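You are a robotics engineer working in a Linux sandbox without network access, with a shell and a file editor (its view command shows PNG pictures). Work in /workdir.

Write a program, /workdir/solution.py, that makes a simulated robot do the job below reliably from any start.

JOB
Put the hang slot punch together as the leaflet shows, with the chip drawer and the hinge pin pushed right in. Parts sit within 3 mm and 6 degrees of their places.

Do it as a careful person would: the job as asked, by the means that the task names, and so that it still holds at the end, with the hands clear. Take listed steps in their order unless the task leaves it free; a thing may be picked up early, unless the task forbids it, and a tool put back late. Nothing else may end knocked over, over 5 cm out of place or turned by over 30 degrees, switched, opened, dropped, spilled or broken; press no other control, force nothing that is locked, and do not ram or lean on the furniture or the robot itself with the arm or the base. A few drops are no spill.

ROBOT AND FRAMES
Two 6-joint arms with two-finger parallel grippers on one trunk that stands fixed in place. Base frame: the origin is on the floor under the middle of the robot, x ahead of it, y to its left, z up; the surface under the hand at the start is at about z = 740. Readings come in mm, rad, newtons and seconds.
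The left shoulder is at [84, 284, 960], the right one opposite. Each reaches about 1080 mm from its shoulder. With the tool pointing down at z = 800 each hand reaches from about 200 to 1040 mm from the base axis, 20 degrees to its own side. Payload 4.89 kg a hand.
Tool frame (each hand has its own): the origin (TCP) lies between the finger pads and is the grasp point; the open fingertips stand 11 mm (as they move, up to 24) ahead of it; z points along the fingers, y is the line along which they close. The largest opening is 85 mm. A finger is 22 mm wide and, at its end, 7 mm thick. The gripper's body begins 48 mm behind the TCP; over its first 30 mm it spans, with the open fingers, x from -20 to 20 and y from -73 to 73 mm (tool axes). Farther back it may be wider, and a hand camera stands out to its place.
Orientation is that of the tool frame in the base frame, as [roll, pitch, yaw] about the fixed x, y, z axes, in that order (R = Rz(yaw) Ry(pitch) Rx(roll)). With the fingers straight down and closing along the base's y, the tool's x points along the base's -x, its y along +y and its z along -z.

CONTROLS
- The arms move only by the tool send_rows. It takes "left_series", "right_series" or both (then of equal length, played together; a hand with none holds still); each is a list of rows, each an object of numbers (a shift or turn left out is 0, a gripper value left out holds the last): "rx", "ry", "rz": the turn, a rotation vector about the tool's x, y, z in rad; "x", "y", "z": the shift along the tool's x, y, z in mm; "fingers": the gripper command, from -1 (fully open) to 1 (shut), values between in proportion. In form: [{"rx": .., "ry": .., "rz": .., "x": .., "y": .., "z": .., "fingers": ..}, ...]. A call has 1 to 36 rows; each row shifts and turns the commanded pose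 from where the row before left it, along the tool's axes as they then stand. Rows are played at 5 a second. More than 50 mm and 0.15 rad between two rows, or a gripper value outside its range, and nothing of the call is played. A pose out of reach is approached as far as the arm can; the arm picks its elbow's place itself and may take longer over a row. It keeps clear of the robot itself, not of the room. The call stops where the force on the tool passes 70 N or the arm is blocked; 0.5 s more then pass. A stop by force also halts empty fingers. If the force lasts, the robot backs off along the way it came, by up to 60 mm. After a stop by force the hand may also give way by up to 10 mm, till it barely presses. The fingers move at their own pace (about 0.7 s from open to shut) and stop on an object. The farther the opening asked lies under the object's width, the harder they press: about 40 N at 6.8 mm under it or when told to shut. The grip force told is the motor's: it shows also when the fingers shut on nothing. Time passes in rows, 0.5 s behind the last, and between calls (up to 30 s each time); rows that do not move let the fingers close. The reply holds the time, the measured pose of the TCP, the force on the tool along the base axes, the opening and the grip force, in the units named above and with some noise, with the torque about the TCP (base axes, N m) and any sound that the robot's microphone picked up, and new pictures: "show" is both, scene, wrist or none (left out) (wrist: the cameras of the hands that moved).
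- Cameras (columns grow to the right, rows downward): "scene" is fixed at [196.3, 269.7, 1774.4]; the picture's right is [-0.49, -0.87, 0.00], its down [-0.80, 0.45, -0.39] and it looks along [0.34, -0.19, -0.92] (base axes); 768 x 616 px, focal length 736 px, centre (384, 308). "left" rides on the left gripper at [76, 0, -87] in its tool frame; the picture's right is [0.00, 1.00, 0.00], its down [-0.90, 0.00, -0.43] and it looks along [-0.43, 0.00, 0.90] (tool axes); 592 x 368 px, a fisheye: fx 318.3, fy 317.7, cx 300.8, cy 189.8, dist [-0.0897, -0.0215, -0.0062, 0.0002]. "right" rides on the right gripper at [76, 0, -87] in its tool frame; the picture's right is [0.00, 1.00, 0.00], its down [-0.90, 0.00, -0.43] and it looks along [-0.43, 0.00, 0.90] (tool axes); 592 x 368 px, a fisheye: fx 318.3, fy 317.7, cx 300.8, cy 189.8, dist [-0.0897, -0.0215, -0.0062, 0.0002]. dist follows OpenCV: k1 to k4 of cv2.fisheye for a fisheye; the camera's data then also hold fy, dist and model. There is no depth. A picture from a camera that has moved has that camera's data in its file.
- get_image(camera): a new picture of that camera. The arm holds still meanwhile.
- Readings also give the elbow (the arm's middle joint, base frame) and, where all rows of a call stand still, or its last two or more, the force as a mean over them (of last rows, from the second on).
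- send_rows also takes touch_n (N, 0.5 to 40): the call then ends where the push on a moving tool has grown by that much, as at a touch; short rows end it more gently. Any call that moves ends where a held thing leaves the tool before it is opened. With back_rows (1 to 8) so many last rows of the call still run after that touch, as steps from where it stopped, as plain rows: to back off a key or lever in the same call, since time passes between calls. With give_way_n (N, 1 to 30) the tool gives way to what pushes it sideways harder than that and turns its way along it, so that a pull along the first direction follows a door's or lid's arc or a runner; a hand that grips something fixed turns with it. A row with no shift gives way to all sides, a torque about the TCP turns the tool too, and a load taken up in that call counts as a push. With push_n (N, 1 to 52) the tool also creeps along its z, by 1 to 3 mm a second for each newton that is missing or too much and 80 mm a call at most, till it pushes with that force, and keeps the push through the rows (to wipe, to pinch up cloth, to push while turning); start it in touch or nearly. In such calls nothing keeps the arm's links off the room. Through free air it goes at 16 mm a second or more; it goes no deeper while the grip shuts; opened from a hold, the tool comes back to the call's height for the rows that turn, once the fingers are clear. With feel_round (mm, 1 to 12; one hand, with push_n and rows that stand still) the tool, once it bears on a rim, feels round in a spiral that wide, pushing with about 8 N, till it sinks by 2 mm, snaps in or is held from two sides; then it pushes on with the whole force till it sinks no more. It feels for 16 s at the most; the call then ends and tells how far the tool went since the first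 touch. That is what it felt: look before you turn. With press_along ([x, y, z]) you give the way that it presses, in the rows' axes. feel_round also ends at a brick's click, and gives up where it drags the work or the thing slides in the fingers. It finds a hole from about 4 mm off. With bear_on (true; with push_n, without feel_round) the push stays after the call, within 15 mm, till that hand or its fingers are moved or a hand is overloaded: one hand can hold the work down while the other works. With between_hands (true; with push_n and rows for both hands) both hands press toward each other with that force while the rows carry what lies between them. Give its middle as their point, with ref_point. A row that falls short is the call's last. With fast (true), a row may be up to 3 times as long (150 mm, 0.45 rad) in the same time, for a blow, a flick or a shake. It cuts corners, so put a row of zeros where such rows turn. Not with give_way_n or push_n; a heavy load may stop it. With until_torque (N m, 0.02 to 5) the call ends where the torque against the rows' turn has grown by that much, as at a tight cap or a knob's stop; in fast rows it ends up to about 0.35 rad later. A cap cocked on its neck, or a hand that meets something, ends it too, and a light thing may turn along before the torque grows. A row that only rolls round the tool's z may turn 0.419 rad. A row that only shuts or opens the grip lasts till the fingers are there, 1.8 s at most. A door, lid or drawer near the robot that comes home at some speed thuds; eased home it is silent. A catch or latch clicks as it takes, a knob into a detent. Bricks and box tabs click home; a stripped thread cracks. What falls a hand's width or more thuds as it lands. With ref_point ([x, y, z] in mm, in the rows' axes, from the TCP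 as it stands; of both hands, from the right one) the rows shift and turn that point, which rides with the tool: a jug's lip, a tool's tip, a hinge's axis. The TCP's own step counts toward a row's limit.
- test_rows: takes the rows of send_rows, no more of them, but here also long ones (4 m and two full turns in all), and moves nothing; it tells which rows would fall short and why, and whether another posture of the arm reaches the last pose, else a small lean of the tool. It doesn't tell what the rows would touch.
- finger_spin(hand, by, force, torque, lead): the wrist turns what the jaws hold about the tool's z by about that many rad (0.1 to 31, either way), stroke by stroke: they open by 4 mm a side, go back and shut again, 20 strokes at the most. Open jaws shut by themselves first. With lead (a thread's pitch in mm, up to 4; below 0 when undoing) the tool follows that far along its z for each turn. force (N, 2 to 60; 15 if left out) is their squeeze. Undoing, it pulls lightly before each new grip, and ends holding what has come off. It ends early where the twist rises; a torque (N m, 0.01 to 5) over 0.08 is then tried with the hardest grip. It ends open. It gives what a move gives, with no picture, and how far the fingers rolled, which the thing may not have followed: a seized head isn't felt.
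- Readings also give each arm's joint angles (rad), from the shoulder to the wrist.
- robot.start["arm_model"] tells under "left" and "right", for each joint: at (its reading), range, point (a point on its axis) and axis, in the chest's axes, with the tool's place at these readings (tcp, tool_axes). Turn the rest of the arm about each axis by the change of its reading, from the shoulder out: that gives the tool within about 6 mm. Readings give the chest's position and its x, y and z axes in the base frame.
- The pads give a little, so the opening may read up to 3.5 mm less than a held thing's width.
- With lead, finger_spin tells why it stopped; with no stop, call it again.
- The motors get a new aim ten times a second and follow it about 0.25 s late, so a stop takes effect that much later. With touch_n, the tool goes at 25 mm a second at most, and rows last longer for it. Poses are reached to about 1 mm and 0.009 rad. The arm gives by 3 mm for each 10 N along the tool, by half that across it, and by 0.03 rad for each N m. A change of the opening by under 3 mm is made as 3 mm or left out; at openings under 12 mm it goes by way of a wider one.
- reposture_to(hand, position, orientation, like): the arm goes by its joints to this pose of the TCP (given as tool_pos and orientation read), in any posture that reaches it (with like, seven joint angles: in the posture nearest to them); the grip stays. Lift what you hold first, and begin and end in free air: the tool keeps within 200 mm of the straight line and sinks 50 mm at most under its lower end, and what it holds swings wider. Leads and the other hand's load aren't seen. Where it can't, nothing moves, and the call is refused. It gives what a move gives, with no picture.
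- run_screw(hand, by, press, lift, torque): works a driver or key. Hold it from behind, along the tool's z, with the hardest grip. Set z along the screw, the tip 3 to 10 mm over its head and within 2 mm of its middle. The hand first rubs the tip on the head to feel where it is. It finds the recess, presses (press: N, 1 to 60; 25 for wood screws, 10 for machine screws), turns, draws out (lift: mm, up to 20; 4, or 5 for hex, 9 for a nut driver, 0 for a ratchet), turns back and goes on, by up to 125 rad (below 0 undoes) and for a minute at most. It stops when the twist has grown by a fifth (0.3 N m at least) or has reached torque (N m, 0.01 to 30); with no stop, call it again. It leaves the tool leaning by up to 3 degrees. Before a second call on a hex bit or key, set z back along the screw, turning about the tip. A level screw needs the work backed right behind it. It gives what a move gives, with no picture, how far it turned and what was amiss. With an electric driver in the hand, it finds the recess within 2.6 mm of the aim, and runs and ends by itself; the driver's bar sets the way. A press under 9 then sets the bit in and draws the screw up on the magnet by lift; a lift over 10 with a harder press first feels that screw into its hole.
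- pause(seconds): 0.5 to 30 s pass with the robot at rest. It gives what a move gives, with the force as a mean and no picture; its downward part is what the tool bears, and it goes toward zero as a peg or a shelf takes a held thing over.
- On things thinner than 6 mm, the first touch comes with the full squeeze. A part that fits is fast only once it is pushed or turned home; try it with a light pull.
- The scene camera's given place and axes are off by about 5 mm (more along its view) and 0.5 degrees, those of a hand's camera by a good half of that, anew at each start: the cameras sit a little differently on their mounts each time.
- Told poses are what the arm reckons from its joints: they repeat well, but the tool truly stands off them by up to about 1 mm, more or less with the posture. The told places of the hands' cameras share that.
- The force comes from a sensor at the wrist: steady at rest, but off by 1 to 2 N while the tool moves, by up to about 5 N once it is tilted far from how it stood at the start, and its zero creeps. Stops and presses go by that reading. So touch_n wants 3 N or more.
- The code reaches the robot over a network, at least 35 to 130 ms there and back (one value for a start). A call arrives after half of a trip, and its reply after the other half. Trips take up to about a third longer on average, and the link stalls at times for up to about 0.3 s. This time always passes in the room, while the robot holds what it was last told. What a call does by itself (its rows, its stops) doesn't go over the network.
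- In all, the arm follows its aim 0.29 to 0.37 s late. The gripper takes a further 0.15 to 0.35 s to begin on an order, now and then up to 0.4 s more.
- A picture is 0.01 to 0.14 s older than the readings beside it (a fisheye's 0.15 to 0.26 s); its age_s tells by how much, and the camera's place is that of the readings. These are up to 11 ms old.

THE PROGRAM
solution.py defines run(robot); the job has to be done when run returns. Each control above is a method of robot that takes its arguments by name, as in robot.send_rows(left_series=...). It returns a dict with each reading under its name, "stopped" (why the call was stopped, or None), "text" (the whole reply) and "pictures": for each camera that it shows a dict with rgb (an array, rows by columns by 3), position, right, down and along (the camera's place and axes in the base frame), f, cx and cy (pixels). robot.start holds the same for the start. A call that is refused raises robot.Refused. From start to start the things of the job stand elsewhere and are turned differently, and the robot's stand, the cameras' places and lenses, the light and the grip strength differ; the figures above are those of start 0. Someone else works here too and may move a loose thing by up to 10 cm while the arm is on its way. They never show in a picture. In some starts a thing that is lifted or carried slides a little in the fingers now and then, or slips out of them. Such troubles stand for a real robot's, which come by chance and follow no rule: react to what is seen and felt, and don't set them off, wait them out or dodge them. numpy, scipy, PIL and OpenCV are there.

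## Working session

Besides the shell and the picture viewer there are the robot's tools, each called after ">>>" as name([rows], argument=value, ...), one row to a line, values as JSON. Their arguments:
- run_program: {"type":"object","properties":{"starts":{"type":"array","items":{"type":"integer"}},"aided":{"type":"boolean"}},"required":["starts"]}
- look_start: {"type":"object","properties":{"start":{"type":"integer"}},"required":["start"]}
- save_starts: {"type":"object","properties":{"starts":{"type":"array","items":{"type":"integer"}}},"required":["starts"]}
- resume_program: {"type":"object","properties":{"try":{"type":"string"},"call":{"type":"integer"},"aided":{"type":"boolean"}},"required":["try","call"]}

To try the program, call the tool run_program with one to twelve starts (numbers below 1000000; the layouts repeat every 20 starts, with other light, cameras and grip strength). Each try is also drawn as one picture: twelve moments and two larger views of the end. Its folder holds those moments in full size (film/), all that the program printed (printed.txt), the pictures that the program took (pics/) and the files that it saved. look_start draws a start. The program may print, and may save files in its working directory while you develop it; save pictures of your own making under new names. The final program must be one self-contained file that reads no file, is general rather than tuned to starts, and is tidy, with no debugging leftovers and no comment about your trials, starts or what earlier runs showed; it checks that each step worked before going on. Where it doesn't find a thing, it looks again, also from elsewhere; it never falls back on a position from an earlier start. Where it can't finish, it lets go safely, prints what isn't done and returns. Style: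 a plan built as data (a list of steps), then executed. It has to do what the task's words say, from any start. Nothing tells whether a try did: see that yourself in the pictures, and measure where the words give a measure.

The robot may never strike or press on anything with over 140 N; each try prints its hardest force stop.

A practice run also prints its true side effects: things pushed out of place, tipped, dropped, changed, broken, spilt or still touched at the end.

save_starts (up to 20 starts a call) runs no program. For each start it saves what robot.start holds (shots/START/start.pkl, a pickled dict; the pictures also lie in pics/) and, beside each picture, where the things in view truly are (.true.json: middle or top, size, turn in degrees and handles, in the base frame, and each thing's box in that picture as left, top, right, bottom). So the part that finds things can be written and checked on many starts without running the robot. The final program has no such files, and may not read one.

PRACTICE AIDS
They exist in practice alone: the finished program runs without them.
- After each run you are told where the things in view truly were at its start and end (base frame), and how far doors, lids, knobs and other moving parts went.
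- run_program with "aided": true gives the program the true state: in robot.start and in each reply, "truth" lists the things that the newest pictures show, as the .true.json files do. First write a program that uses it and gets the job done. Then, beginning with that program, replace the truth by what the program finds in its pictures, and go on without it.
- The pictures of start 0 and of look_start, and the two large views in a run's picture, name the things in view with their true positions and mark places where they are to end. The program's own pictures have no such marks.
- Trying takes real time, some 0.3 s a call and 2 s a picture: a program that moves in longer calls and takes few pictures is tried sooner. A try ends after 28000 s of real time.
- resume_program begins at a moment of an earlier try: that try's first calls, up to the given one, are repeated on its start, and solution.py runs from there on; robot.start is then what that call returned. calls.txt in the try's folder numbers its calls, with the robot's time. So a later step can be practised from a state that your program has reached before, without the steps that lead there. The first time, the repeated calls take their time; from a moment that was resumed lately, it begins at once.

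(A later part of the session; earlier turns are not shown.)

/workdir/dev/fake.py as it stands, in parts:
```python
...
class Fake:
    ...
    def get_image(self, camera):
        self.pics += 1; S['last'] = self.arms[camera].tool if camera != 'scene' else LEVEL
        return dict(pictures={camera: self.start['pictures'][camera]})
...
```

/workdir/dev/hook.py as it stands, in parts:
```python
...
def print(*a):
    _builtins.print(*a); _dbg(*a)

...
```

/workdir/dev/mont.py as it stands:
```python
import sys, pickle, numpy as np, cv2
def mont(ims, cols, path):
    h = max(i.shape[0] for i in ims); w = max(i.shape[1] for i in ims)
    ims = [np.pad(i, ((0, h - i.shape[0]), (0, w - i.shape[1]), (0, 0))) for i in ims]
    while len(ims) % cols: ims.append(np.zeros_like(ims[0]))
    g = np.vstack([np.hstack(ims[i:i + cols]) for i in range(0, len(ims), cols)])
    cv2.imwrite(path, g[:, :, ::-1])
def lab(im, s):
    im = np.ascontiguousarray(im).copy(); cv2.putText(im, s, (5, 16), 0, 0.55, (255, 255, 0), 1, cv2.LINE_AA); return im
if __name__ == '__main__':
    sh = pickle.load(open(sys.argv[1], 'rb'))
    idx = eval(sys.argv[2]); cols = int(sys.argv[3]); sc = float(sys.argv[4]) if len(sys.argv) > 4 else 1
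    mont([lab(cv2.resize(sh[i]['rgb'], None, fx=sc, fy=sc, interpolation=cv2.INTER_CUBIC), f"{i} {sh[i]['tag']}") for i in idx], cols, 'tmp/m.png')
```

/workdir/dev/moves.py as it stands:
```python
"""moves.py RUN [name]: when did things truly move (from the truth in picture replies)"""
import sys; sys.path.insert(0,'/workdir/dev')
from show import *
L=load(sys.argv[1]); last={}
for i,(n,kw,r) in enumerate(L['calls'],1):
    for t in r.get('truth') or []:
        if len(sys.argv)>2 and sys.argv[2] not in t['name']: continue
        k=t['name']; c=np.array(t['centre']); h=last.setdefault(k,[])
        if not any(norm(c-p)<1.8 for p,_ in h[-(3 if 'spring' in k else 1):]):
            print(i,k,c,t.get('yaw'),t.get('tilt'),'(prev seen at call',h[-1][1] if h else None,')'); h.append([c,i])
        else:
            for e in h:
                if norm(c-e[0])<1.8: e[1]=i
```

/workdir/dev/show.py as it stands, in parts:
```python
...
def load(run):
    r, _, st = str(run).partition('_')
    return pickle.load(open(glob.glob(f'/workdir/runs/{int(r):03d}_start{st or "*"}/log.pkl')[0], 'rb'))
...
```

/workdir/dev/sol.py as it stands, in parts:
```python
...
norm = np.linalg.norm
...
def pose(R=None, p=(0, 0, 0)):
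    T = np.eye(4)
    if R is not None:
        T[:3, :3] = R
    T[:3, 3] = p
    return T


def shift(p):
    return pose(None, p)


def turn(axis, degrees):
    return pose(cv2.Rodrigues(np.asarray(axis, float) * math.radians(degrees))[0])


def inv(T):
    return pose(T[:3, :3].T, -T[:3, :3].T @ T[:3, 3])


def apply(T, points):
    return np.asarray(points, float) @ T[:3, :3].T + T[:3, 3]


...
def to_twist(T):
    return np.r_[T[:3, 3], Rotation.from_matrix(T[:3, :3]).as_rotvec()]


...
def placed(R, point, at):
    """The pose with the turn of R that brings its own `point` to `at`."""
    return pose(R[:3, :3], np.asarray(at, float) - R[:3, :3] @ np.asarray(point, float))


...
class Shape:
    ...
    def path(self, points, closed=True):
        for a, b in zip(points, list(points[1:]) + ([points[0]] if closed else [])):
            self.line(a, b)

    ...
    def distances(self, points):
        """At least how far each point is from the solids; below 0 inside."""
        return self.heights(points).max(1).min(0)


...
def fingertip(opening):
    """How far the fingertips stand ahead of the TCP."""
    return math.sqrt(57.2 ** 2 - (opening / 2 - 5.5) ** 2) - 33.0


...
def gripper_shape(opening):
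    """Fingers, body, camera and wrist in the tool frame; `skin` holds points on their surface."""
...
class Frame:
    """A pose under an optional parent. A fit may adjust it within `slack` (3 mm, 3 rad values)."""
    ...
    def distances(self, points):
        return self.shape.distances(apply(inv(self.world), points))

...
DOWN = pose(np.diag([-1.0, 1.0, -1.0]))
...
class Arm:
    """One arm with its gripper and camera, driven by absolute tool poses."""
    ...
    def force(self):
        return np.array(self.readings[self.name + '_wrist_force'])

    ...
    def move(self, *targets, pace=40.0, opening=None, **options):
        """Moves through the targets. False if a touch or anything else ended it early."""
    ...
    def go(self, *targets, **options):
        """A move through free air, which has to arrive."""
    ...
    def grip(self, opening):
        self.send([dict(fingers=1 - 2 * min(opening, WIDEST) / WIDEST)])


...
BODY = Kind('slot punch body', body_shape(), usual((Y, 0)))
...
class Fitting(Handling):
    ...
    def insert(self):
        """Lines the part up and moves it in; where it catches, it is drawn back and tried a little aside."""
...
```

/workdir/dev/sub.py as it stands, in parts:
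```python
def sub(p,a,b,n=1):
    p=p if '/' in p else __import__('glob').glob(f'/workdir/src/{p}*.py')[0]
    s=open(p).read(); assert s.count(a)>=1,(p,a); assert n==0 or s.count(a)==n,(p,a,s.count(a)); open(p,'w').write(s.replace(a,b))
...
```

View /workdir/tmp/m.png

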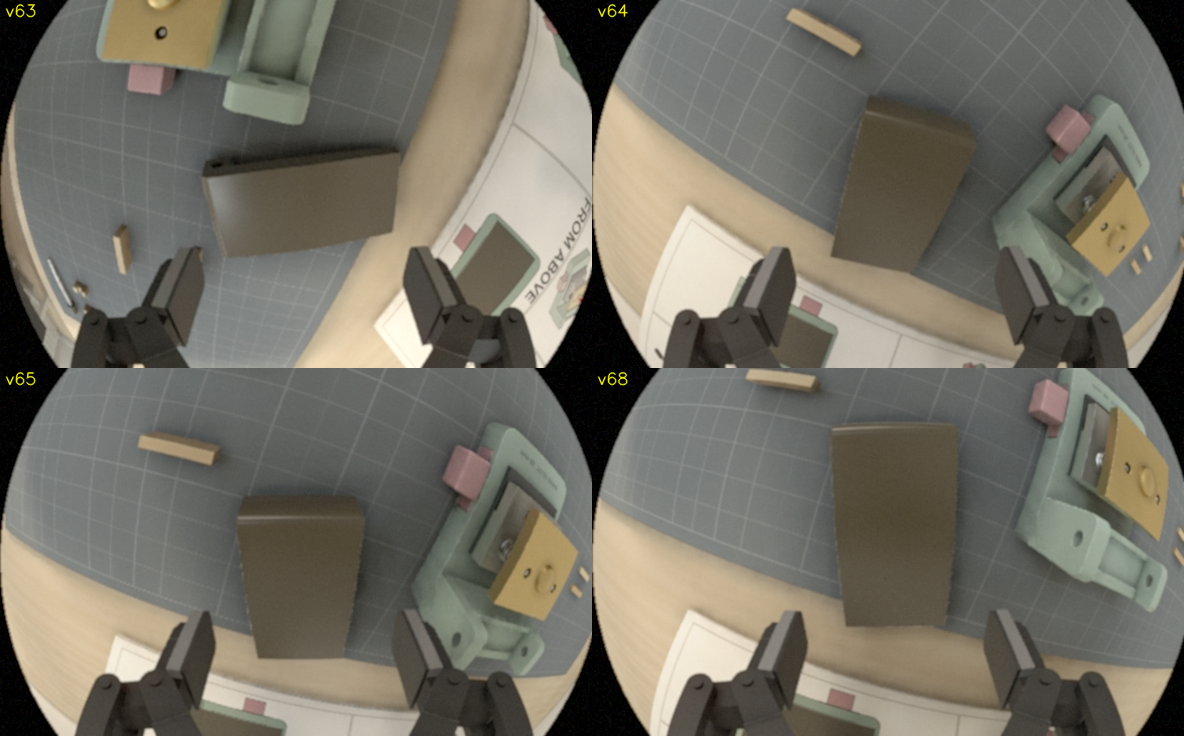

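```bash
cd /workdir; grep -n "def fingertip" -A60 src/p2_shapes.py | head -90; grep -n "def body_shape" -A28 src/p2_shapes.py
```

```text
239:def fingertip(opening):
240-    """How far the fingertips stand ahead of the TCP."""
241-    return math.sqrt(57.2 ** 2 - (opening / 2 - 5.5) ** 2) - 33.0
242-
243-
244-@lru_cache(None)
245-def gripper_shape(opening):
246-    """Fingers, body, camera and wrist in the tool frame; `skin` holds points on their surface."""
247-    s, tip, skin = Shape(), fingertip(opening), []
248-    ups, thicks, halves = zip(*FINGER_PROFILE)
249-    for k in (-1, 1):
250-        for pair in zip(FINGER_PROFILE, FINGER_PROFILE[1:]):
251-            s.solid([(x, k * (opening / 2 + y), tip - up) for up, thick, half in pair
252-                     for x in (-half, half) for y in (0, thick)])
253-        for up in (0, 3, 6, 11, 16, 22, 28, 34, 46, 60):
254-            thick, half = np.interp(up, ups, thicks), np.interp(up, ups, halves)
255-            skin += [(x, k * (opening / 2 + y), tip - up) for x in np.linspace(-half, half, 6)
256-                     for y in (0, thick / 2, thick)]
257-    span = 45 + opening / 3
258-    for xs, ys, zs in (((-20, 20), (-span, span), (-78, -48)), ((-38, 38), (-42, 42), (-150, -78)),
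259-                       ((62, 104), (-22, 22), (-118, -76)), ((-58, 58), (-58, 58), (-290, -150))):
260-        s.block(xs, ys, zs)
261-        skin += itertools.product(*(np.linspace(*ends, 4) for ends in (xs, ys, zs)))
262-    s.skin = np.array(skin)
263-    return s.done()
264-
265-
88:def body_shape():
89-    """Origin under the middle of the base; the tower is at +x, the drawer's tunnel at -y."""
90-    s, top, side = Shape(), 19.6, BODY_SIDE
91-    s.line((-59, -28.7, top), (-59, 28.7, top))
92-    s.line((33.2, -side, top), (33.2, side, top))
93-    s.path([(-26, -15.7, top), (-9.1, -15.7, top), (-9.1, 15.7, top), (-26, 15.7, top)])
94-    s.path([(-39.3, -side, 15.4), (-0.9, -side, 15.4), (-0.9, -side, 1.5)], closed=False)
95-    s.line((-39.3, -side, 1.5), (-39.3, -side, 15.4))
96-    s.solid([(x, k * y, z) for x, y in ((-59, 28.7), (-56.3, 35.3), (-49.7, side), (59, side))
97-             for k in (-1, 1) for z in (0, top)])
98-    for x, z in ((33.2, 52.5), (36.3, 52.5), (53.6, 52.5), (59, 52.5)):
99-        s.line((x, -28.8, z), (x, 28.8, z))
100-    for xs, z in (((33.2, 59), 50), ((33.2, 36.3), 52.5), ((53.6, 59), 52.5)):
101-        s.block(xs, (-28.8, 28.8), (top, z))
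102-    cheek = [(33.2, top), (33.2, 64.6), (34.7, 68.2), (38.3, CHEEK_TOP),
103-             (53.9, CHEEK_TOP), (57.5, 68.2), (59, 64.6), (59, top)]
104-    for k in (-1, 1):
105-        s.line((-49.7, k * side, top), (33.2, k * side, top))
106-        s.arc((-49.7, k * 28.7, top), -X, k * Y, 9.3, 0, 90, 6)
107-        for y, foot in ((k * 28.8, 52.5), (k * side, top)):
108-            s.path([(x, y, max(z, foot)) for x, z in cheek], closed=False)
109-            s.arc((45, y, 60), X, Z, 3.35)
110-        s.solid([(x, k * y, z) for x, z in cheek for y in (28.8, side)])
111-        foot = np.array([POST_X, k * POST_Y, 0])
112-        s.line(foot + top * Z, foot + 50 * Z, 2.5)
113-        s.drum(foot + top * Z, foot + POST_TOP * Z, X, Y, 2.4)
114-    return s.done()
115-
116-
```

```bash
cd /workdir; grep -n "FINGER_PROFILE" -B2 -A3 src/p2_shapes.py | head -20; cat dev/show.py | head -70
```

```text
233-CAMERA_IN_TOOL = pose(np.array([[0, 1, 0], [-0.9023, 0, -0.4311], [-0.4311, 0, 0.9023]]).T, (76, 0, -87))
234-FINGER_HALF_WIDTH = 11.0
235:FINGER_PROFILE = (      # how far up from the tip, how thick there, and half as wide
236-    (0, 7, 11), (5, 7, 11), (6, 12.5, 11), (34, 13, 11), (46, 24, 14), (60, 31, 20))
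237-
238-
--
246-    """Fingers, body, camera and wrist in the tool frame; `skin` holds points on their surface."""
247-    s, tip, skin = Shape(), fingertip(opening), []
248:    ups, thicks, halves = zip(*FINGER_PROFILE)
249-    for k in (-1, 1):
250:        for pair in zip(FINGER_PROFILE, FINGER_PROFILE[1:]):
251-            s.solid([(x, k * (opening / 2 + y), tip - up) for up, thick, half in pair
252-                     for x in (-half, half) for y in (0, thick)])
253-        for up in (0, 3, 6, 11, 16, 22, 28, 34, 46, 60):
"""show.py RUN 'fit indices or name' [cols] : overlays of logged fits"""
import sys, pickle, glob; sys.path.insert(0, '/workdir/dev')
from sol import *
from mont import mont, lab
np.set_printoptions(suppress=True, linewidth=200)
KINDS = {k.name: k for k in (BODY, DRAWER, DIE, GUIDE, SPRING, HEAD, LEVER, PIN)}
SH = {n: k.shape for n, k in KINDS.items()}; SH['mat'] = mat_shape()
def load(run):
    r, _, st = str(run).partition('_')
    return pickle.load(open(glob.glob(f'/workdir/runs/{int(r):03d}_start{st or "*"}/log.pkl')[0], 'rb'))
def getview(L, i, world=None):
    d = L['views'][i]; p = dict(d['picture']); p['rgb'] = cv2.imdecode(p['rgb'], 1)
    v = View(p, Frame(d['mount']), [Frame(T, shape=gripper_shape(o)) for T, o in d['grippers']])
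    if world is not None: v.mount.T = inv(v.told) @ world
    return v
def overlay(v, things, blockers=(), size=(560, 420), whole=False, label='', first_only=False, gam=0.65):
    P = []
    for t in things:
        pts, tan = v.visible(t.shape, t.world, [o for o in (*things, *blockers, *v.grippers) if o is not t])
        if len(pts):
            n, off, w = v.edges(pts, tan, 2); P.append(np.c_[v.project(pts), off, w])
    box = (P[0] if first_only else np.vstack(P))[:, :2] if P else None
    if whole or not P: lo, hi = np.zeros(2, int), v.size
    else: lo, hi = np.maximum(box.min(0) - 20, 0).astype(int), np.minimum(box.max(0) + 20, v.size).astype(int)
    im = v.rgb[lo[1]:hi[1], lo[0]:hi[0]]; sc = min(size[0] / im.shape[1], size[1] / im.shape[0])
    im = (255 * (cv2.resize(im, None, fx=sc, fy=sc, interpolation=cv2.INTER_CUBIC) / 255.) ** gam).astype(np.uint8)
    for x, y, off, w in (np.vstack(P) if P else []):
        c = (0, 0, 255) if w == 0 else ((0, 255, 0) if abs(off) < 0.7 else (255, 0, 0))
        cv2.circle(im, tuple(int(round(a * 8)) for a in (np.array([x, y]) - lo + 0.5) * sc - 0.5), 6, c, -1, cv2.LINE_AA, 3)
    return lab(im, label)
def fit_images(L, k, **kw):
    f = L['fits'][k]
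    things = [Frame(T, shape=SH[n]) for n, T, _, _ in f['things']]; bl = [Frame(T, shape=SH[n]) for n, T in f['blockers']]
    return [overlay(getview(L, i, W), things, bl, label=f"f{k} v{i} " + ' '.join(f"{t[0].split()[-1]} {t[3]:.2f}" for t in f['things']), **kw) for i, W in f['views']]
if __name__ == '__main__':
    L = load(sys.argv[1])
    if len(sys.argv) == 2:
        last = None
        for k, f in enumerate(L['fits']):
            key = ([i for i, _ in f['views']], [t[0].split()[-1] for t in f['things']])
            if key != last: print(f"\nf{k}", *key, 'call', L['views'][key[0][0]]['call'], end=' ')
            print('/'.join(f'{t[3]:.2f}' for t in f['things']), end=' '); last = key
        print()
    else:
        ims = []
        for a in sys.argv[2].split(','):
            ims += [overlay(getview(L, int(a[1:])), [], label=a, size=(592, 420))] if a[0] == 'v' else fit_images(L, int(a), whole='w' in sys.argv[4:], first_only='f' in sys.argv[4:])
        mont(ims, int(sys.argv[3]) if len(sys.argv) > 3 else 3, '/workdir/tmp/m.png')
```

```bash
cd /workdir; export OMP_NUM_THREADS=1 OPENBLAS_NUM_THREADS=1; cat > tmp/t70.py <<'E'
import sys; sys.path.insert(0,'/workdir/dev')
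from show import *
L=load('17_140')
r=L['calls'][275][2]
T=pose(Rotation.from_euler('xyz',r['right_orientation']).as_matrix(), r['right_tool_pos'])
f=[f for f in L['fits'] if f['views'][0][0]==63 and f['things'][0][0]=='slot punch lever'][-1]
B=[b for n,b in f['blockers'] if 'body' in n][0]
print(to_twist(B))
body=Frame(B,shape=BODY.shape)
g=gripper_shape(76); sk=apply(T,g.skin); d=body.distances(sk)
for i in np.argsort(d)[:5]: print(d[i].round(1), g.skin[i].round(1), apply(inv(B),sk[i]).round(1))
for c in [(33.2,-38,64.6),(34.7,-38,68.2),(38.3,-38,70),(45,-38,70),(53.9,-38,70),(57.5,-38,68.2),(59,-38,64.6)]:
    print(c, apply(inv(T)@B,c).round(1))
print(fingertip(76.5))
for c in (275,276,277):
  for t in L['calls'][c-1][2].get('truth',[]):
    if 'body' in t['name'] or 'lever' in t['name']: print(c,t['name'],t['centre'],t['yaw'])
E
python3 tmp/t70.py
```

```text
[574.56506169  87.13650977 745.51201291   0.00038516   0.00195514   0.00375461]
3.9 [-14.   62.  -31.9] [ 53.9 -41.9  71.1]
5.8 [ -8.4  62.  -31.9] [ 48.6 -43.8  70.8]
7.6 [ -2.8  62.  -31.9] [ 43.3 -45.6  70.4]
9.5 [  2.8  62.  -31.9] [ 38.1 -47.5  70. ]
11.4 [  8.4  62.  -31.9] [ 32.8 -49.4  69.6]
(33.2, -38, 64.6) [  4.6  72.5 -26.6]
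(34.7, -38, 68.2) [  3.   72.1 -30.1]
(38.3, -38, 70) [ -0.6  70.9 -31.7]
(45, -38, 70) [ -6.9  68.6 -31.2]
(53.9, -38, 70) [-15.2  65.7 -30.7]
(57.5, -38, 68.2) [-18.5  64.5 -28.6]
(59, -38, 64.6) [-19.7  63.9 -25. ]
13.896455089910582
275 slot punch lever [652.0, -14.0, 753.0] 109.0
275 slot punch body [574.0, 87.0, 781.0] -90.0
276 slot punch lever [652.0, -14.0, 753.0] 109.0
276 slot punch body [574.0, 87.0, 781.0] -90.0
277 slot punch lever [652.0, -14.0, 753.0] 109.0
277 slot punch body [574.0, 87.0, 781.0] -90.0
```

```bash
cd /workdir; export OMP_NUM_THREADS=1 OPENBLAS_NUM_THREADS=1; rm -rf src_old6; cp -r src src_old6
cat runs/01[3-7]_*/printed.txt | grep -v "^cpu\|put together" | sed -E 's/row [0-9]+/row N/; s/(left|right) (arm|hand)/X \2/g' | cut -c1-130 | sort | uniq -c | sort -rn; ls -d runs/01[3567]_* | wc -l; grep -l "return spring: .*\(left the tool\|slipped\)" runs/0*/printed.txt
```

```text
     10 return spring: the return spring is not to be seen
      7 die plate: the X arm was stopped: stopped in row N (X hand): the held thing left the tool; the commanded pose is now the measured 
      6 return spring: the X arm falls short
      6 hinge pin: the X arm was stopped: stopped in row N (X hand): the held thing left the tool; the commanded pose is now the measured 
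      6 chip drawer: the X arm was stopped: stopped in row N (X hand): the force on the tool changed by as much as was asked; the commande
      4 punch head: the X arm was stopped: stopped in row N (X hand): the held thing left the tool; the commanded pose is now the measured
      4 chip drawer: the fingers met something by the chip drawer
      3 slot punch lever: the slot punch lever does not sit in its place
      3 slot punch lever: the X arm was stopped: stopped in row N (X hand): the held thing left the tool; the commanded pose is now the me
      3 chip drawer: the X arm was stopped: stopped in row N (X hand): the held thing left the tool; the commanded pose is now the measure
      3 chip drawer: the X arm falls short
      2 slot punch lever: the slot punch lever is not to be seen
      2 return spring: the return spring has moved
      2 return spring: the X arm was stopped: stopped in row N (X hand): the held thing left the tool; the commanded pose is now the measu
      2 hinge pin: the fingers missed the hinge pin
      2 guide block: the X arm was stopped: stopped in row N (X hand): the held thing left the tool; the commanded pose is now the measure
      2 Not done: return spring, punch head, slot punch lever, hinge pin
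      1 slot punch lever: the slot punch lever does not go in
      1 slot punch lever: the fingers met something by the slot punch lever
      1 return spring: the fingers missed the return spring
      1 last look at the drawer: the chip drawer does not sit in its place
      1 hinge pin: the hinge pin has moved
      1 die plate: the die plate has slipped out of the fingers
      1 chip drawer: the fingers missed the chip drawer
      1 chip drawer: the X arm was stopped: stopped in row N (X hand): the arm was blocked (arm near the robot's body); the commanded pose
      1 Not done: slot punch lever, hinge pin
      1 Not done: chip drawer, die plate, guide block, return spring, return spring, punch head, slot punch lever, hinge pin
      1 5 [254.  63. 910.] {'stopped': None, 'text': 'every row is in reach', 'every row is in reach': '', 'truth': [{'name': 'chip drawer
      1 4 [370. 394. 890.] {'stopped': None, 'text': 'every row is in reach', 'every row is in reach': '', 'truth': [{'name': 'chip drawer
      1 3 [173. -47. 940.] {'stopped': None, 'text': 'every row is in reach', 'every row is in reach': '', 'truth': [{'name': 'chip drawer
      1 231.17917585372925
      1 2 [206. 441. 833.] {'stopped': None, 'text': "X hand would fall short: row N (row 1: the arm would meet the robot's body; short by
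      1 1 [ 335. -157.  892.] {'stopped': None, 'text': 'every row is in reach', 'every row is in reach': '', 'truth': [{'name': 'chip dra
      1 0 [253. 563. 795.] {'stopped': None, 'text': "X hand would fall short: row N (row 1: the arm would meet the robot's body; short by
48
runs/010_start36/printed.txt
runs/015_start119/printed.txt
runs/016_start122/printed.txt
```

```bash
cd /workdir; export OMP_NUM_THREADS=1 OPENBLAS_NUM_THREADS=1; for r in 10_36 15_119 16_122; do echo == $r; grep -n "left the tool" runs/0${r%_*}_start${r#*_}/debug.txt | grep -v '!!' | cut -c1-80; python3 dev/moves.py $r spring | cut -c1-80 | head -24; done; for d in runs/01[3567]_*; do n=$(grep -c "left the tool\|has slipped" $d/printed.txt); echo -n "$n "; done
```

```text
== 10_36
237:[325] return spring: the left arm was stopped: stopped in row 9 (left hand):
1 return spring [418. 210. 754.] -1.0 0 (prev seen at call None )
1 return spring [660. 251. 754.] 7.0 0 (prev seen at call 1 )
297 return spring [577. -23. 840.] -9.0 0 (prev seen at call 296 )
298 return spring [577. -23. 825.] -9.0 0 (prev seen at call 297 )
302 return spring [577. -22. 816.] -9.0 0 (prev seen at call 301 )
302 return spring [660. 251. 754.] 8.0 0 (prev seen at call 302 )
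305 return spring [577. -23. 809.] -9.0 0 (prev seen at call 304 )
306 return spring [577. -24. 788.] -9.0 0 (prev seen at call 305 )
325 return spring [640. 199. 754.] 15.0 0 (prev seen at call 325 )
344 return spring [577.  10. 839.] 12.0 0 (prev seen at call 343 )
345 return spring [577.  10. 824.] 12.0 0 (prev seen at call 344 )
346 return spring [578. -24. 788.] -9.0 0 (prev seen at call 345 )
349 return spring [577.  11. 816.] 12.0 0 (prev seen at call 349 )
352 return spring [578.  11. 808.] 12.0 0 (prev seen at call 351 )
353 return spring [578.  12. 788.] 12.0 0 (prev seen at call 352 )
354 return spring [578. -24. 788.] -9.0 0 (prev seen at call 353 )
448 return spring [579. -15. 788.] -6.0 1 (prev seen at call 447 )
448 return spring [578.  19. 788.] 15.0 1 (prev seen at call 448 )
== 15_119
92:[196] guide block: the left arm was stopped: stopped in row 6 (left hand): th
128:[281] return spring: the left arm was stopped: stopped in row 10 (left hand)
1 return spring [510. 391. 754.] 132.0 0 (prev seen at call None )
1 return spring [526. 431. 754.] -136.0 0 (prev seen at call 1 )
248 return spring [474.  75. 839.] -117.0 0 (prev seen at call 247 )
249 return spring [474.  75. 824.] -117.0 0 (prev seen at call 248 )
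250 return spring [510. 391. 754.] 132.0 0 (prev seen at call 249 )
254 return spring [474.  75. 817.] -116.0 0 (prev seen at call 254 )
256 return spring [476.  76. 817.] -116.0 0 (prev seen at call 255 )
257 return spring [476.  76. 808.] -116.0 0 (prev seen at call 256 )
258 return spring [510. 391. 754.] 132.0 0 (prev seen at call 257 )
258 return spring [476.  76. 788.] -116.0 0 (prev seen at call 258 )
281 return spring [500. 313. 754.] 153.0 0 (prev seen at call 280 )
304 return spring [500. 314. 756.] 156.0 0 (prev seen at call 303 )
305 return spring [473. 108. 840.] 143.0 0 (prev seen at call 304 )
305 return spring [476.  76. 788.] -116.0 0 (prev seen at call 305 )
306 return spring [474. 108. 825.] 144.0 0 (prev seen at call 305 )
311 return spring [474. 109. 817.] 144.0 0 (prev seen at call 310 )
313 return spring [476. 109. 818.] 144.0 0 (prev seen at call 312 )
313 return spring [476.  76. 788.] -116.0 0 (prev seen at call 313 )
314 return spring [476. 109. 809.] 144.0 0 (prev seen at call 313 )
315 return spring [476. 109. 788.] 144.0 0 (prev seen at call 314 )
482 return spring [477. 114. 788.] 146.0 1 (prev seen at call 481 )
482 return spring [478.  81. 788.] -115.0 1 (prev seen at call 482 )
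== 16_122
51:[92] chip drawer: the right arm was stopped: stopped in row 5 (right hand): t
122:[208] die plate: the left arm was stopped: stopped in row 5 (left hand): the
146:[263] guide block: the left arm was stopped: stopped in row 5 (left hand): t
171:[330] return spring: the left arm was stopped: stopped in row 15 (left hand)
1 return spring [284. 255. 754.] -158.0 0 (prev seen at call None )
1 return spring [441.  84. 754.] 32.0 0 (prev seen at call 1 )
330 return spring [472.  52. 751.] -90.0 90 (prev seen at call 329 )
571 return spring [475. -31. 838.] 33.0 0 (prev seen at call 571 )
572 return spring [474. -31. 823.] 33.0 0 (prev seen at call 571 )
577 return spring [475. -31. 815.] 33.0 0 (prev seen at call 576 )
578 return spring [472.  52. 751.] -90.0 90 (prev seen at call 577 )
579 return spring [475. -32. 807.] 33.0 0 (prev seen at call 579 )
580 return spring [475. -32. 788.] 32.0 0 (prev seen at call 579 )
1018 return spring [472.  54. 752.] -92.0 89 (prev seen at call 1017 )
1019 return spring [474.   3. 847.] 22.0 0 (prev seen at call 1018 )
1020 return spring [474.   3. 822.] 22.0 0 (prev seen at call 1019 )
1020 return spring [475. -32. 788.] 32.0 0 (prev seen at call 1020 )
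1025 return spring [474.   3. 814.] 22.0 0 (prev seen at call 1024 )
1027 return spring [475.   2. 807.] 22.0 0 (prev seen at call 1026 )
1028 return spring [475.   2. 794.] 22.0 0 (prev seen at call 1027 )
1028 return spring [475. -32. 788.] 32.0 0 (prev seen at call 1028 )
1029 return spring [476.   2. 788.] 22.0 0 (prev seen at call 1028 )
1140 return spring [477. -31. 788.] 33.0 1 (prev seen at call 1140 )
1141 return spring [477.   5. 788.] 23.0 1 (prev seen at call 1140 )
1141 return spring [477. -29. 788.] 33.0 1 (prev seen at call 1141 )
1143 return spring [477.   7. 788.] 23.0 1 (prev seen at call 1142 )
1143 return spring [477. -27. 788.] 34.0 1 (prev seen at call 1143 )
1144 return spring [478.   5. 788.] 21.0 1 (prev seen at call 1143 )
0 0 0 0 1 0 3 0 0 0 0 0 0 0 2 2 0 0 0 3 0 0 2 1 0 0 4 0 0 0 0 0 0 0 0 0 0 3 2 1 2 0 0 0 0 1 0 1 
```

```bash
cd /workdir; export OMP_NUM_THREADS=1 OPENBLAS_NUM_THREADS=1; cat dev/sub.py; cat dev/build.py; python3 - <<'E'
import sys; sys.path.insert(0,'/workdir/dev')
from sub import *
sub('p2', "(0, 7, 11), (5, 7, 11), (6, 12.5, 11), (34, 13, 11), (46, 24, 14), (60, 31, 20))", "(0, 7, 11), (5, 7, 11), (6, 12.5, 11), (34, 13, 11), (44, 28, 20), (51, 32, 20), (60, 32, 20))")
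sub('p2', "for up in (0, 3, 6, 11, 16, 22, 28, 34, 46, 60):", "for up in (0, 3, 6, 11, 16, 22, 28, 34, 39, 44, 51, 60):")
E
cat src/p1_geometry.py; sed -n 1,86p src/p2_shapes.py
```

```text
def sub(p,a,b,n=1):
    p=p if '/' in p else __import__('glob').glob(f'/workdir/src/{p}*.py')[0]
    s=open(p).read(); assert s.count(a)>=1,(p,a); assert n==0 or s.count(a)==n,(p,a,s.count(a)); open(p,'w').write(s.replace(a,b))
def between(p,a,b,new):
    p=__import__('glob').glob(f'/workdir/src/{p}*.py')[0]
    s=open(p).read(); i=s.index(a); j=s.index(b,i) if b else len(s); open(p,'w').write(s[:i]+new+s[j:])
import sys, glob, re
src = ''.join(open(f).read() for f in sorted(glob.glob('/workdir/src/p*.py')))
open('/workdir/dev/sol.py', 'w').write(src)
if '--final' in sys.argv:
    out = ''.join(l for l in src.splitlines(True) if not l.rstrip().endswith('# debug'))
else:
    src = ''.join(l.replace('print(', '_dbg(') if l.rstrip().endswith('# debug') else l for l in src.splitlines(True))
    out = src + '\n\n' + ''.join(open(a).read() for a in sys.argv[1:] if a.endswith('.py')) + open('/workdir/dev/hook.py').read()
open('/workdir/solution.py', 'w').write(out)
compile(out, 'solution.py', 'exec')
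"""Assembles the hang slot punch in the leaflet's order.

Every part has an edge model. Colour says roughly where a part lies, and fitting its edges in the
hand cameras' pictures says exactly where. A held part is measured against the body just before it
goes in, goes in under a force guard, and is looked at again once the fingers have let go.
Lengths are in mm, angles in degrees unless a name says otherwise, poses are 4x4 matrices.
"""
import itertools
import math
from contextlib import suppress
from dataclasses import dataclass, replace
from functools import cached_property, lru_cache

import cv2
import numpy as np
from scipy.spatial import ConvexHull
from scipy.spatial.transform import Rotation

# ---------------------------------------------------------------------------------- geometry

X, Y, Z = np.eye(3)
norm = np.linalg.norm


def cross(a, b):
    return a[..., (1, 2, 0)] * b[..., (2, 0, 1)] - a[..., (2, 0, 1)] * b[..., (1, 2, 0)]


def pose(R=None, p=(0, 0, 0)):
    T = np.eye(4)
    if R is not None:
        T[:3, :3] = R
    T[:3, 3] = p
    return T


def shift(p):
    return pose(None, p)


def turn(axis, degrees):
    return pose(cv2.Rodrigues(np.asarray(axis, float) * math.radians(degrees))[0])


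def inv(T):
    return pose(T[:3, :3].T, -T[:3, :3].T @ T[:3, 3])


def apply(T, points):
    return np.asarray(points, float) @ T[:3, :3].T + T[:3, 3]


def from_twist(v):
    return pose(cv2.Rodrigues(np.array(v[3:], float))[0], v[:3])


def to_twist(T):
    return np.r_[T[:3, 3], Rotation.from_matrix(T[:3, :3]).as_rotvec()]


def apart(A, B, arm):
    """How far two poses are apart, a turn counting as the way it moves a point at `arm`."""
    return norm(to_twist(inv(A) @ B) * (1, 1, 1, arm, arm, arm))


def angle(a, b):
    return math.degrees(math.atan2(norm(cross(a, b)), np.dot(a, b)))


def swing(a, b):
    """The least turn that takes direction a to direction b."""
    axis = cross(a, b)
    if norm(axis) < 1e-9:
        axis = cross(a, np.array([0.36, 0.48, 0.8]))
    return turn(axis / norm(axis), angle(a, b))


def heading(T):
    return math.degrees(math.atan2(T[1, 0], T[0, 0]))


def placed(R, point, at):
    """The pose with the turn of R that brings its own `point` to `at`."""
    return pose(R[:3, :3], np.asarray(at, float) - R[:3, :3] @ np.asarray(point, float))


class Trouble(Exception):
    """A step did not work out; it may be tried again."""


# ------------------------------------------------------------------------------------ shapes

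class Shape:
    """Sample points on a thing's edges, and the convex solids that it is made of."""

    def __init__(self, gap=2.0):
        self.gap, self.samples, self.solids = gap, [], []

    def line(self, a, b, r0=0.0, r1=None):
        """A straight edge; with radii, the two outlines of a round rod along it."""
        a, b = np.array(a, float), np.array(b, float)
        n = max(1, round(norm(b - a) / self.gap))
        for s in (np.arange(n) + 0.5) / n:
            r = r0 if r1 is None else r0 + s * (r1 - r0)
            self.samples += [np.r_[a + s * (b - a), (b - a) / norm(b - a), k] for k in {r, -r}]

    def path(self, points, closed=True):
        for a, b in zip(points, list(points[1:]) + ([points[0]] if closed else [])):
            self.line(a, b)

    def arc(self, centre, u, v, r, start=0, end=360, n=14):
        for a in np.radians(start + (end - start) * (np.arange(n) + 0.5) / n):
            c, s = math.cos(a), math.sin(a)
            self.samples.append(np.r_[centre + r * (c * u + s * v), c * v - s * u, 0])

    def solid(self, points):
        self.solids.append(np.array(points, float))

    def block(self, xs, ys, zs):
        self.solid(list(itertools.product(xs, ys, zs)))

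    def drum(self, a, b, u, v, r):
        self.solid([c + r * (math.cos(t) * u + math.sin(t) * v) for c in (a, b) for t in np.arange(10) * math.pi / 5])

    def prism(self, outline, ys):
        """The edges of an (x, z) outline drawn out along y."""
        for y in ys:
            self.path([(x, y, z) for x, z in outline])
        for x, z in outline:
            self.line((x, ys[0], z), (x, ys[1], z))

    def box(self, xs, ys, zs):
        self.prism([(xs[0], zs[0]), (xs[1], zs[0]), (xs[1], zs[1]), (xs[0], zs[1])], ys)
        self.block(xs, ys, zs)

    def done(self):
        samples = np.array(self.samples).reshape(-1, 7)
        self.points, self.tangents, self.radii = samples[:, :3], samples[:, 3:6], samples[:, 6]
        planes = [np.unique(np.round(ConvexHull(s).equations, 4), axis=0) for s in self.solids]
        self.planes = np.float32([np.resize(p, (max(map(len, planes)), 4)) for p in planes])
        self.corners = np.vstack(self.solids)
        self.centre = (self.corners.min(0) + self.corners.max(0)) / 2
        self.radius = norm(self.corners - self.centre, axis=1).max()
        self.middles = np.array([solid.mean(0) for solid in self.solids])
        self.cores = -self.distances(self.middles)
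        return self

    def outline(self, T, eye):
        """The edge samples that face the eye when the shape is at pose T: points and tangents in the world."""
        eye = apply(inv(T), eye)
        side = cross(self.tangents, self.points - eye)
        across = norm(side, axis=1) + 1e-9
        points = self.points + side * (self.radii / across)[:, None]
        keep = ~self.hides(points, eye) & (across > 0.24 * norm(self.points - eye, axis=1))
        return apply(T, points[keep]), self.tangents[keep] @ T[:3, :3].T

    def heights(self, points):
        """For each solid, each of its faces and each point: how far the point is outside the face."""
        return self.planes @ np.vstack([np.transpose(points), np.ones(len(points))], dtype=np.float32)

    def hides(self, points, eye, shrink=0.25):
        """Which points have a solid between them and the eye."""
        start, end = self.heights(points) + shrink, self.heights([eye]) + shrink
        drop = start - end
        crossing = start / np.where(drop == 0, 1e-9, drop)
        enter, leave = np.where(drop >= 0, crossing, 0).max(1), np.where(drop < 0, crossing, 1).min(1)
        return ((np.maximum(enter, 0) < np.minimum(leave, 1)) & (end.max(1) > 0)).any(0)

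    def distances(self, points):
        """At least how far each point is from the solids; below 0 inside."""
        return self.heights(points).max(1).min(0)


POST_X, POST_Y, POST_TOP = 3.0, 17.0, 57.0
BODY_SIDE, CHEEK_TOP = 38.0, 69.7
```

```bash
cd /workdir; export OMP_NUM_THREADS=1 OPENBLAS_NUM_THREADS=1; cat > dev/exp_spring.py <<'E'
def run(robot):
    readings = dict(robot.start)
    arm = Arm(robot, readings, 'left')
    def springs():
        t = robot.get_image(camera='left')['truth']
        return [s for s in t if 'spring' in s['name']]
    arm.go(shift((480, 250, 1000)) @ DOWN)
    s = springs(); print(s)
    c = np.array(min(s, key=lambda s: norm(np.array(s['centre'])[:2] - (480, 330)))['centre'])
    arm.go(shift((c[0], c[1], 746 + 16 + 24.2 + 30)) @ DOWN, opening=0)
    arm.go(shift((c[0], c[1], 746 + 16 + 24.2 + 3)) @ DOWN, pace=5)
    for z in range(0, -12, -2):
        arm.move(shift((c[0], c[1], 746 + 16 + 24.2 + z)) @ DOWN, pace=1)
        print(z, arm.tool[:3, 3], arm.force)
        if arm.force[2] > 20: break
    arm.go(shift((c[0], c[1], 746 + 16 + 24.2 + 30)) @ DOWN, pace=5)
    print(springs())
    R = turn(Y, 50) @ DOWN
    tool = placed(R, (0, 0, fingertip(11.6) - 4.5), c + 4 * Z)
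    arm.go(tool @ shift(-40 * Z), opening=32)
    arm.go(tool, pace=5)
    arm.grip(0); print('grip', arm.opening)
    arm.go(shift(30 * Z) @ tool, pace=5)
    low = placed(turn(Y, -30) @ DOWN, (0, 0, fingertip(11.6) - 4.5), c + 6 * Z)
    arm.go(shift(30 * Z) @ low, low, pace=5)
    arm.grip(32)
    arm.go(shift(60 * Z) @ low, pace=5)
    arm.go(shift((c[0], c[1], 860)) @ DOWN)
    s = springs(); print(s)
    c = np.array(min(s, key=lambda s: norm(np.array(s['centre']) - c))['centre'])
    tool = shift((c[0], c[1], 746 + 2.5 + fingertip(15.6))) @ turn(Z, 90) @ DOWN
    arm.go(shift(40 * Z) @ tool, opening=36)
    arm.go(tool, pace=5)
    robot.get_image(camera='left')
    arm.grip(0); print('grip', arm.opening, readings['left_grip_force'])
    arm.go(shift(40 * Z) @ tool, pace=10); print(arm.opening, springs())
    arm.go(shift(1 * Z) @ tool, pace=5)
    arm.grip(27)
    arm.go(shift(60 * Z) @ tool, pace=10); print(springs())
E
python3 dev/build.py dev/exp_spring.py
```

```text
(no output)
```

>>> run_program(starts=[0], aided=true)

```text
start 0: the program ran to its end; ended at 43 s after 23 calls; force stops 1, the hardest at 70 N; side effects: punch mat is still touched; picture: runs/018_start0/film.png
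truly, at the start (base frame, mm): chip drawer middle [408.0, -100.0, 754.0], turned 89.0 degrees; die plate middle [444.0, 254.0, 756.0], turned -90.0 degrees; guide block middle [558.0, 254.0, 757.0], turned -90.0 degrees; return spring middle [511.0, 394.0, 754.0], turned 81.0 degrees; return spring middle [643.0, 236.0, 754.0], turned -48.0 degrees; punch head middle [551.0, 519.0, 748.0], turned 13.0 degrees; slot punch lever middle [652.0, -14.0, 753.0], turned 109.0 degrees; hinge pin middle [408.0, -216.0, 751.0], turned -80.0 degrees; slot punch body middle [574.0, 84.0, 781.0], turned -90.0 degrees; grey work mat middle [532.0, 84.0, 755.0], turned -90.0 degrees; punch leaflet middle [857.0, 70.0, 873.0], turned -92.0 degrees
truly, at the end (base frame, mm): chip drawer middle [408.0, -100.0, 754.0], turned 89.0 degrees; die plate middle [444.0, 254.0, 755.0], turned -90.0 degrees; guide block middle [558.0, 254.0, 756.0], turned -90.0 degrees; return spring middle [513.0, 395.0, 751.0], turned 91.0 degrees; return spring middle [643.0, 236.0, 754.0], turned -48.0 degrees; punch head middle [551.0, 519.0, 748.0], turned 13.0 degrees; slot punch lever middle [652.0, -14.0, 753.0], turned 109.0 degrees; hinge pin middle [409.0, -216.0, 751.0], turned -80.0 degrees; grey work mat middle [532.0, 84.0, 755.0], turned -90.0 degrees; slot punch body middle [574.0, 84.0, 781.0], turned -90.0 degrees; punch leaflet middle [857.0, 70.0, 873.0], turned -92.0 degrees
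[{'name': 'return spring', 'centre': [511.0, 394.0, 754.0], 'size': [12.0, 12.0, 16.0], 'yaw': 81.0, 'tilt': 0, 'foot_top_z': [746.0, 762.0]}, {'name': 'return spring', 'centre': [643.0, 236.0, 754.0], 'size': [12.0, 12.0, 16.0], 'yaw': -48.0, 'tilt': 0, 'foot_top_z': [746.0, 762.0]}]
0 [511.4 394.1 786.8] [0.2 0.  1.4]
-2 [511.2 394.2 785.8] [-0.4  0.   3.9]
-4 [511.1 394.1 785.4] [-1.4 -0.3  7.9]
-6 [511.2 394.1 785.3] [-2.5 -0.2 14. ]
-8 [511.2 393.9 785.2] [-3.8 -0.6 19.6]
-10 [511.3 393.9 785.1] [-5.  -0.5 25.2]
[{'name': 'return spring', 'centre': [511.0, 394.0, 754.0], 'size': [12.0, 12.0, 16.0], 'yaw': 81.0, 'tilt': 0, 'foot_top_z': [746.0, 762.0]}, {'name': 'return spring', 'centre': [643.0, 236.0, 754.0], 'size': [12.0, 12.0, 16.0], 'yaw': -48.0, 'tilt': 0, 'foot_top_z': [746.0, 762.0]}]
grip 11.6
[{'name': 'return spring', 'centre': [513.0, 395.0, 751.0], 'size': [12.0, 12.0, 16.0], 'yaw': 91.0, 'tilt': 90, 'foot_top_z': [744.0, 759.0]}, {'name': 'return spring', 'centre': [643.0, 236.0, 754.0], 'size': [12.0, 12.0, 16.0], 'yaw': -48.0, 'tilt': 0, 'foot_top_z': [746.0, 762.0]}]
Traceback (most recent call last):
  File "solution.py", line 2171, in run
    _run(_Proxy(robot))
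    ~~~~^^^^^^^^^^^^^^^
  File "solution.py", line 2096, in run
    arm.go(tool, pace=5)
    ~~~~~~^^^^^^^^^^^^^^
  File "solution.py", line 849, in go
    raise Trouble(f'the {self.name} arm was stopped: {self.readings["stopped"]}')
<run_path>.Trouble: the left arm was stopped: stopped in row 9 (left hand): the force on the tool passed its limit at 70 N (the readings are from after the stop); the commanded pose is now the measured one

cpu 0 pictures 0
```

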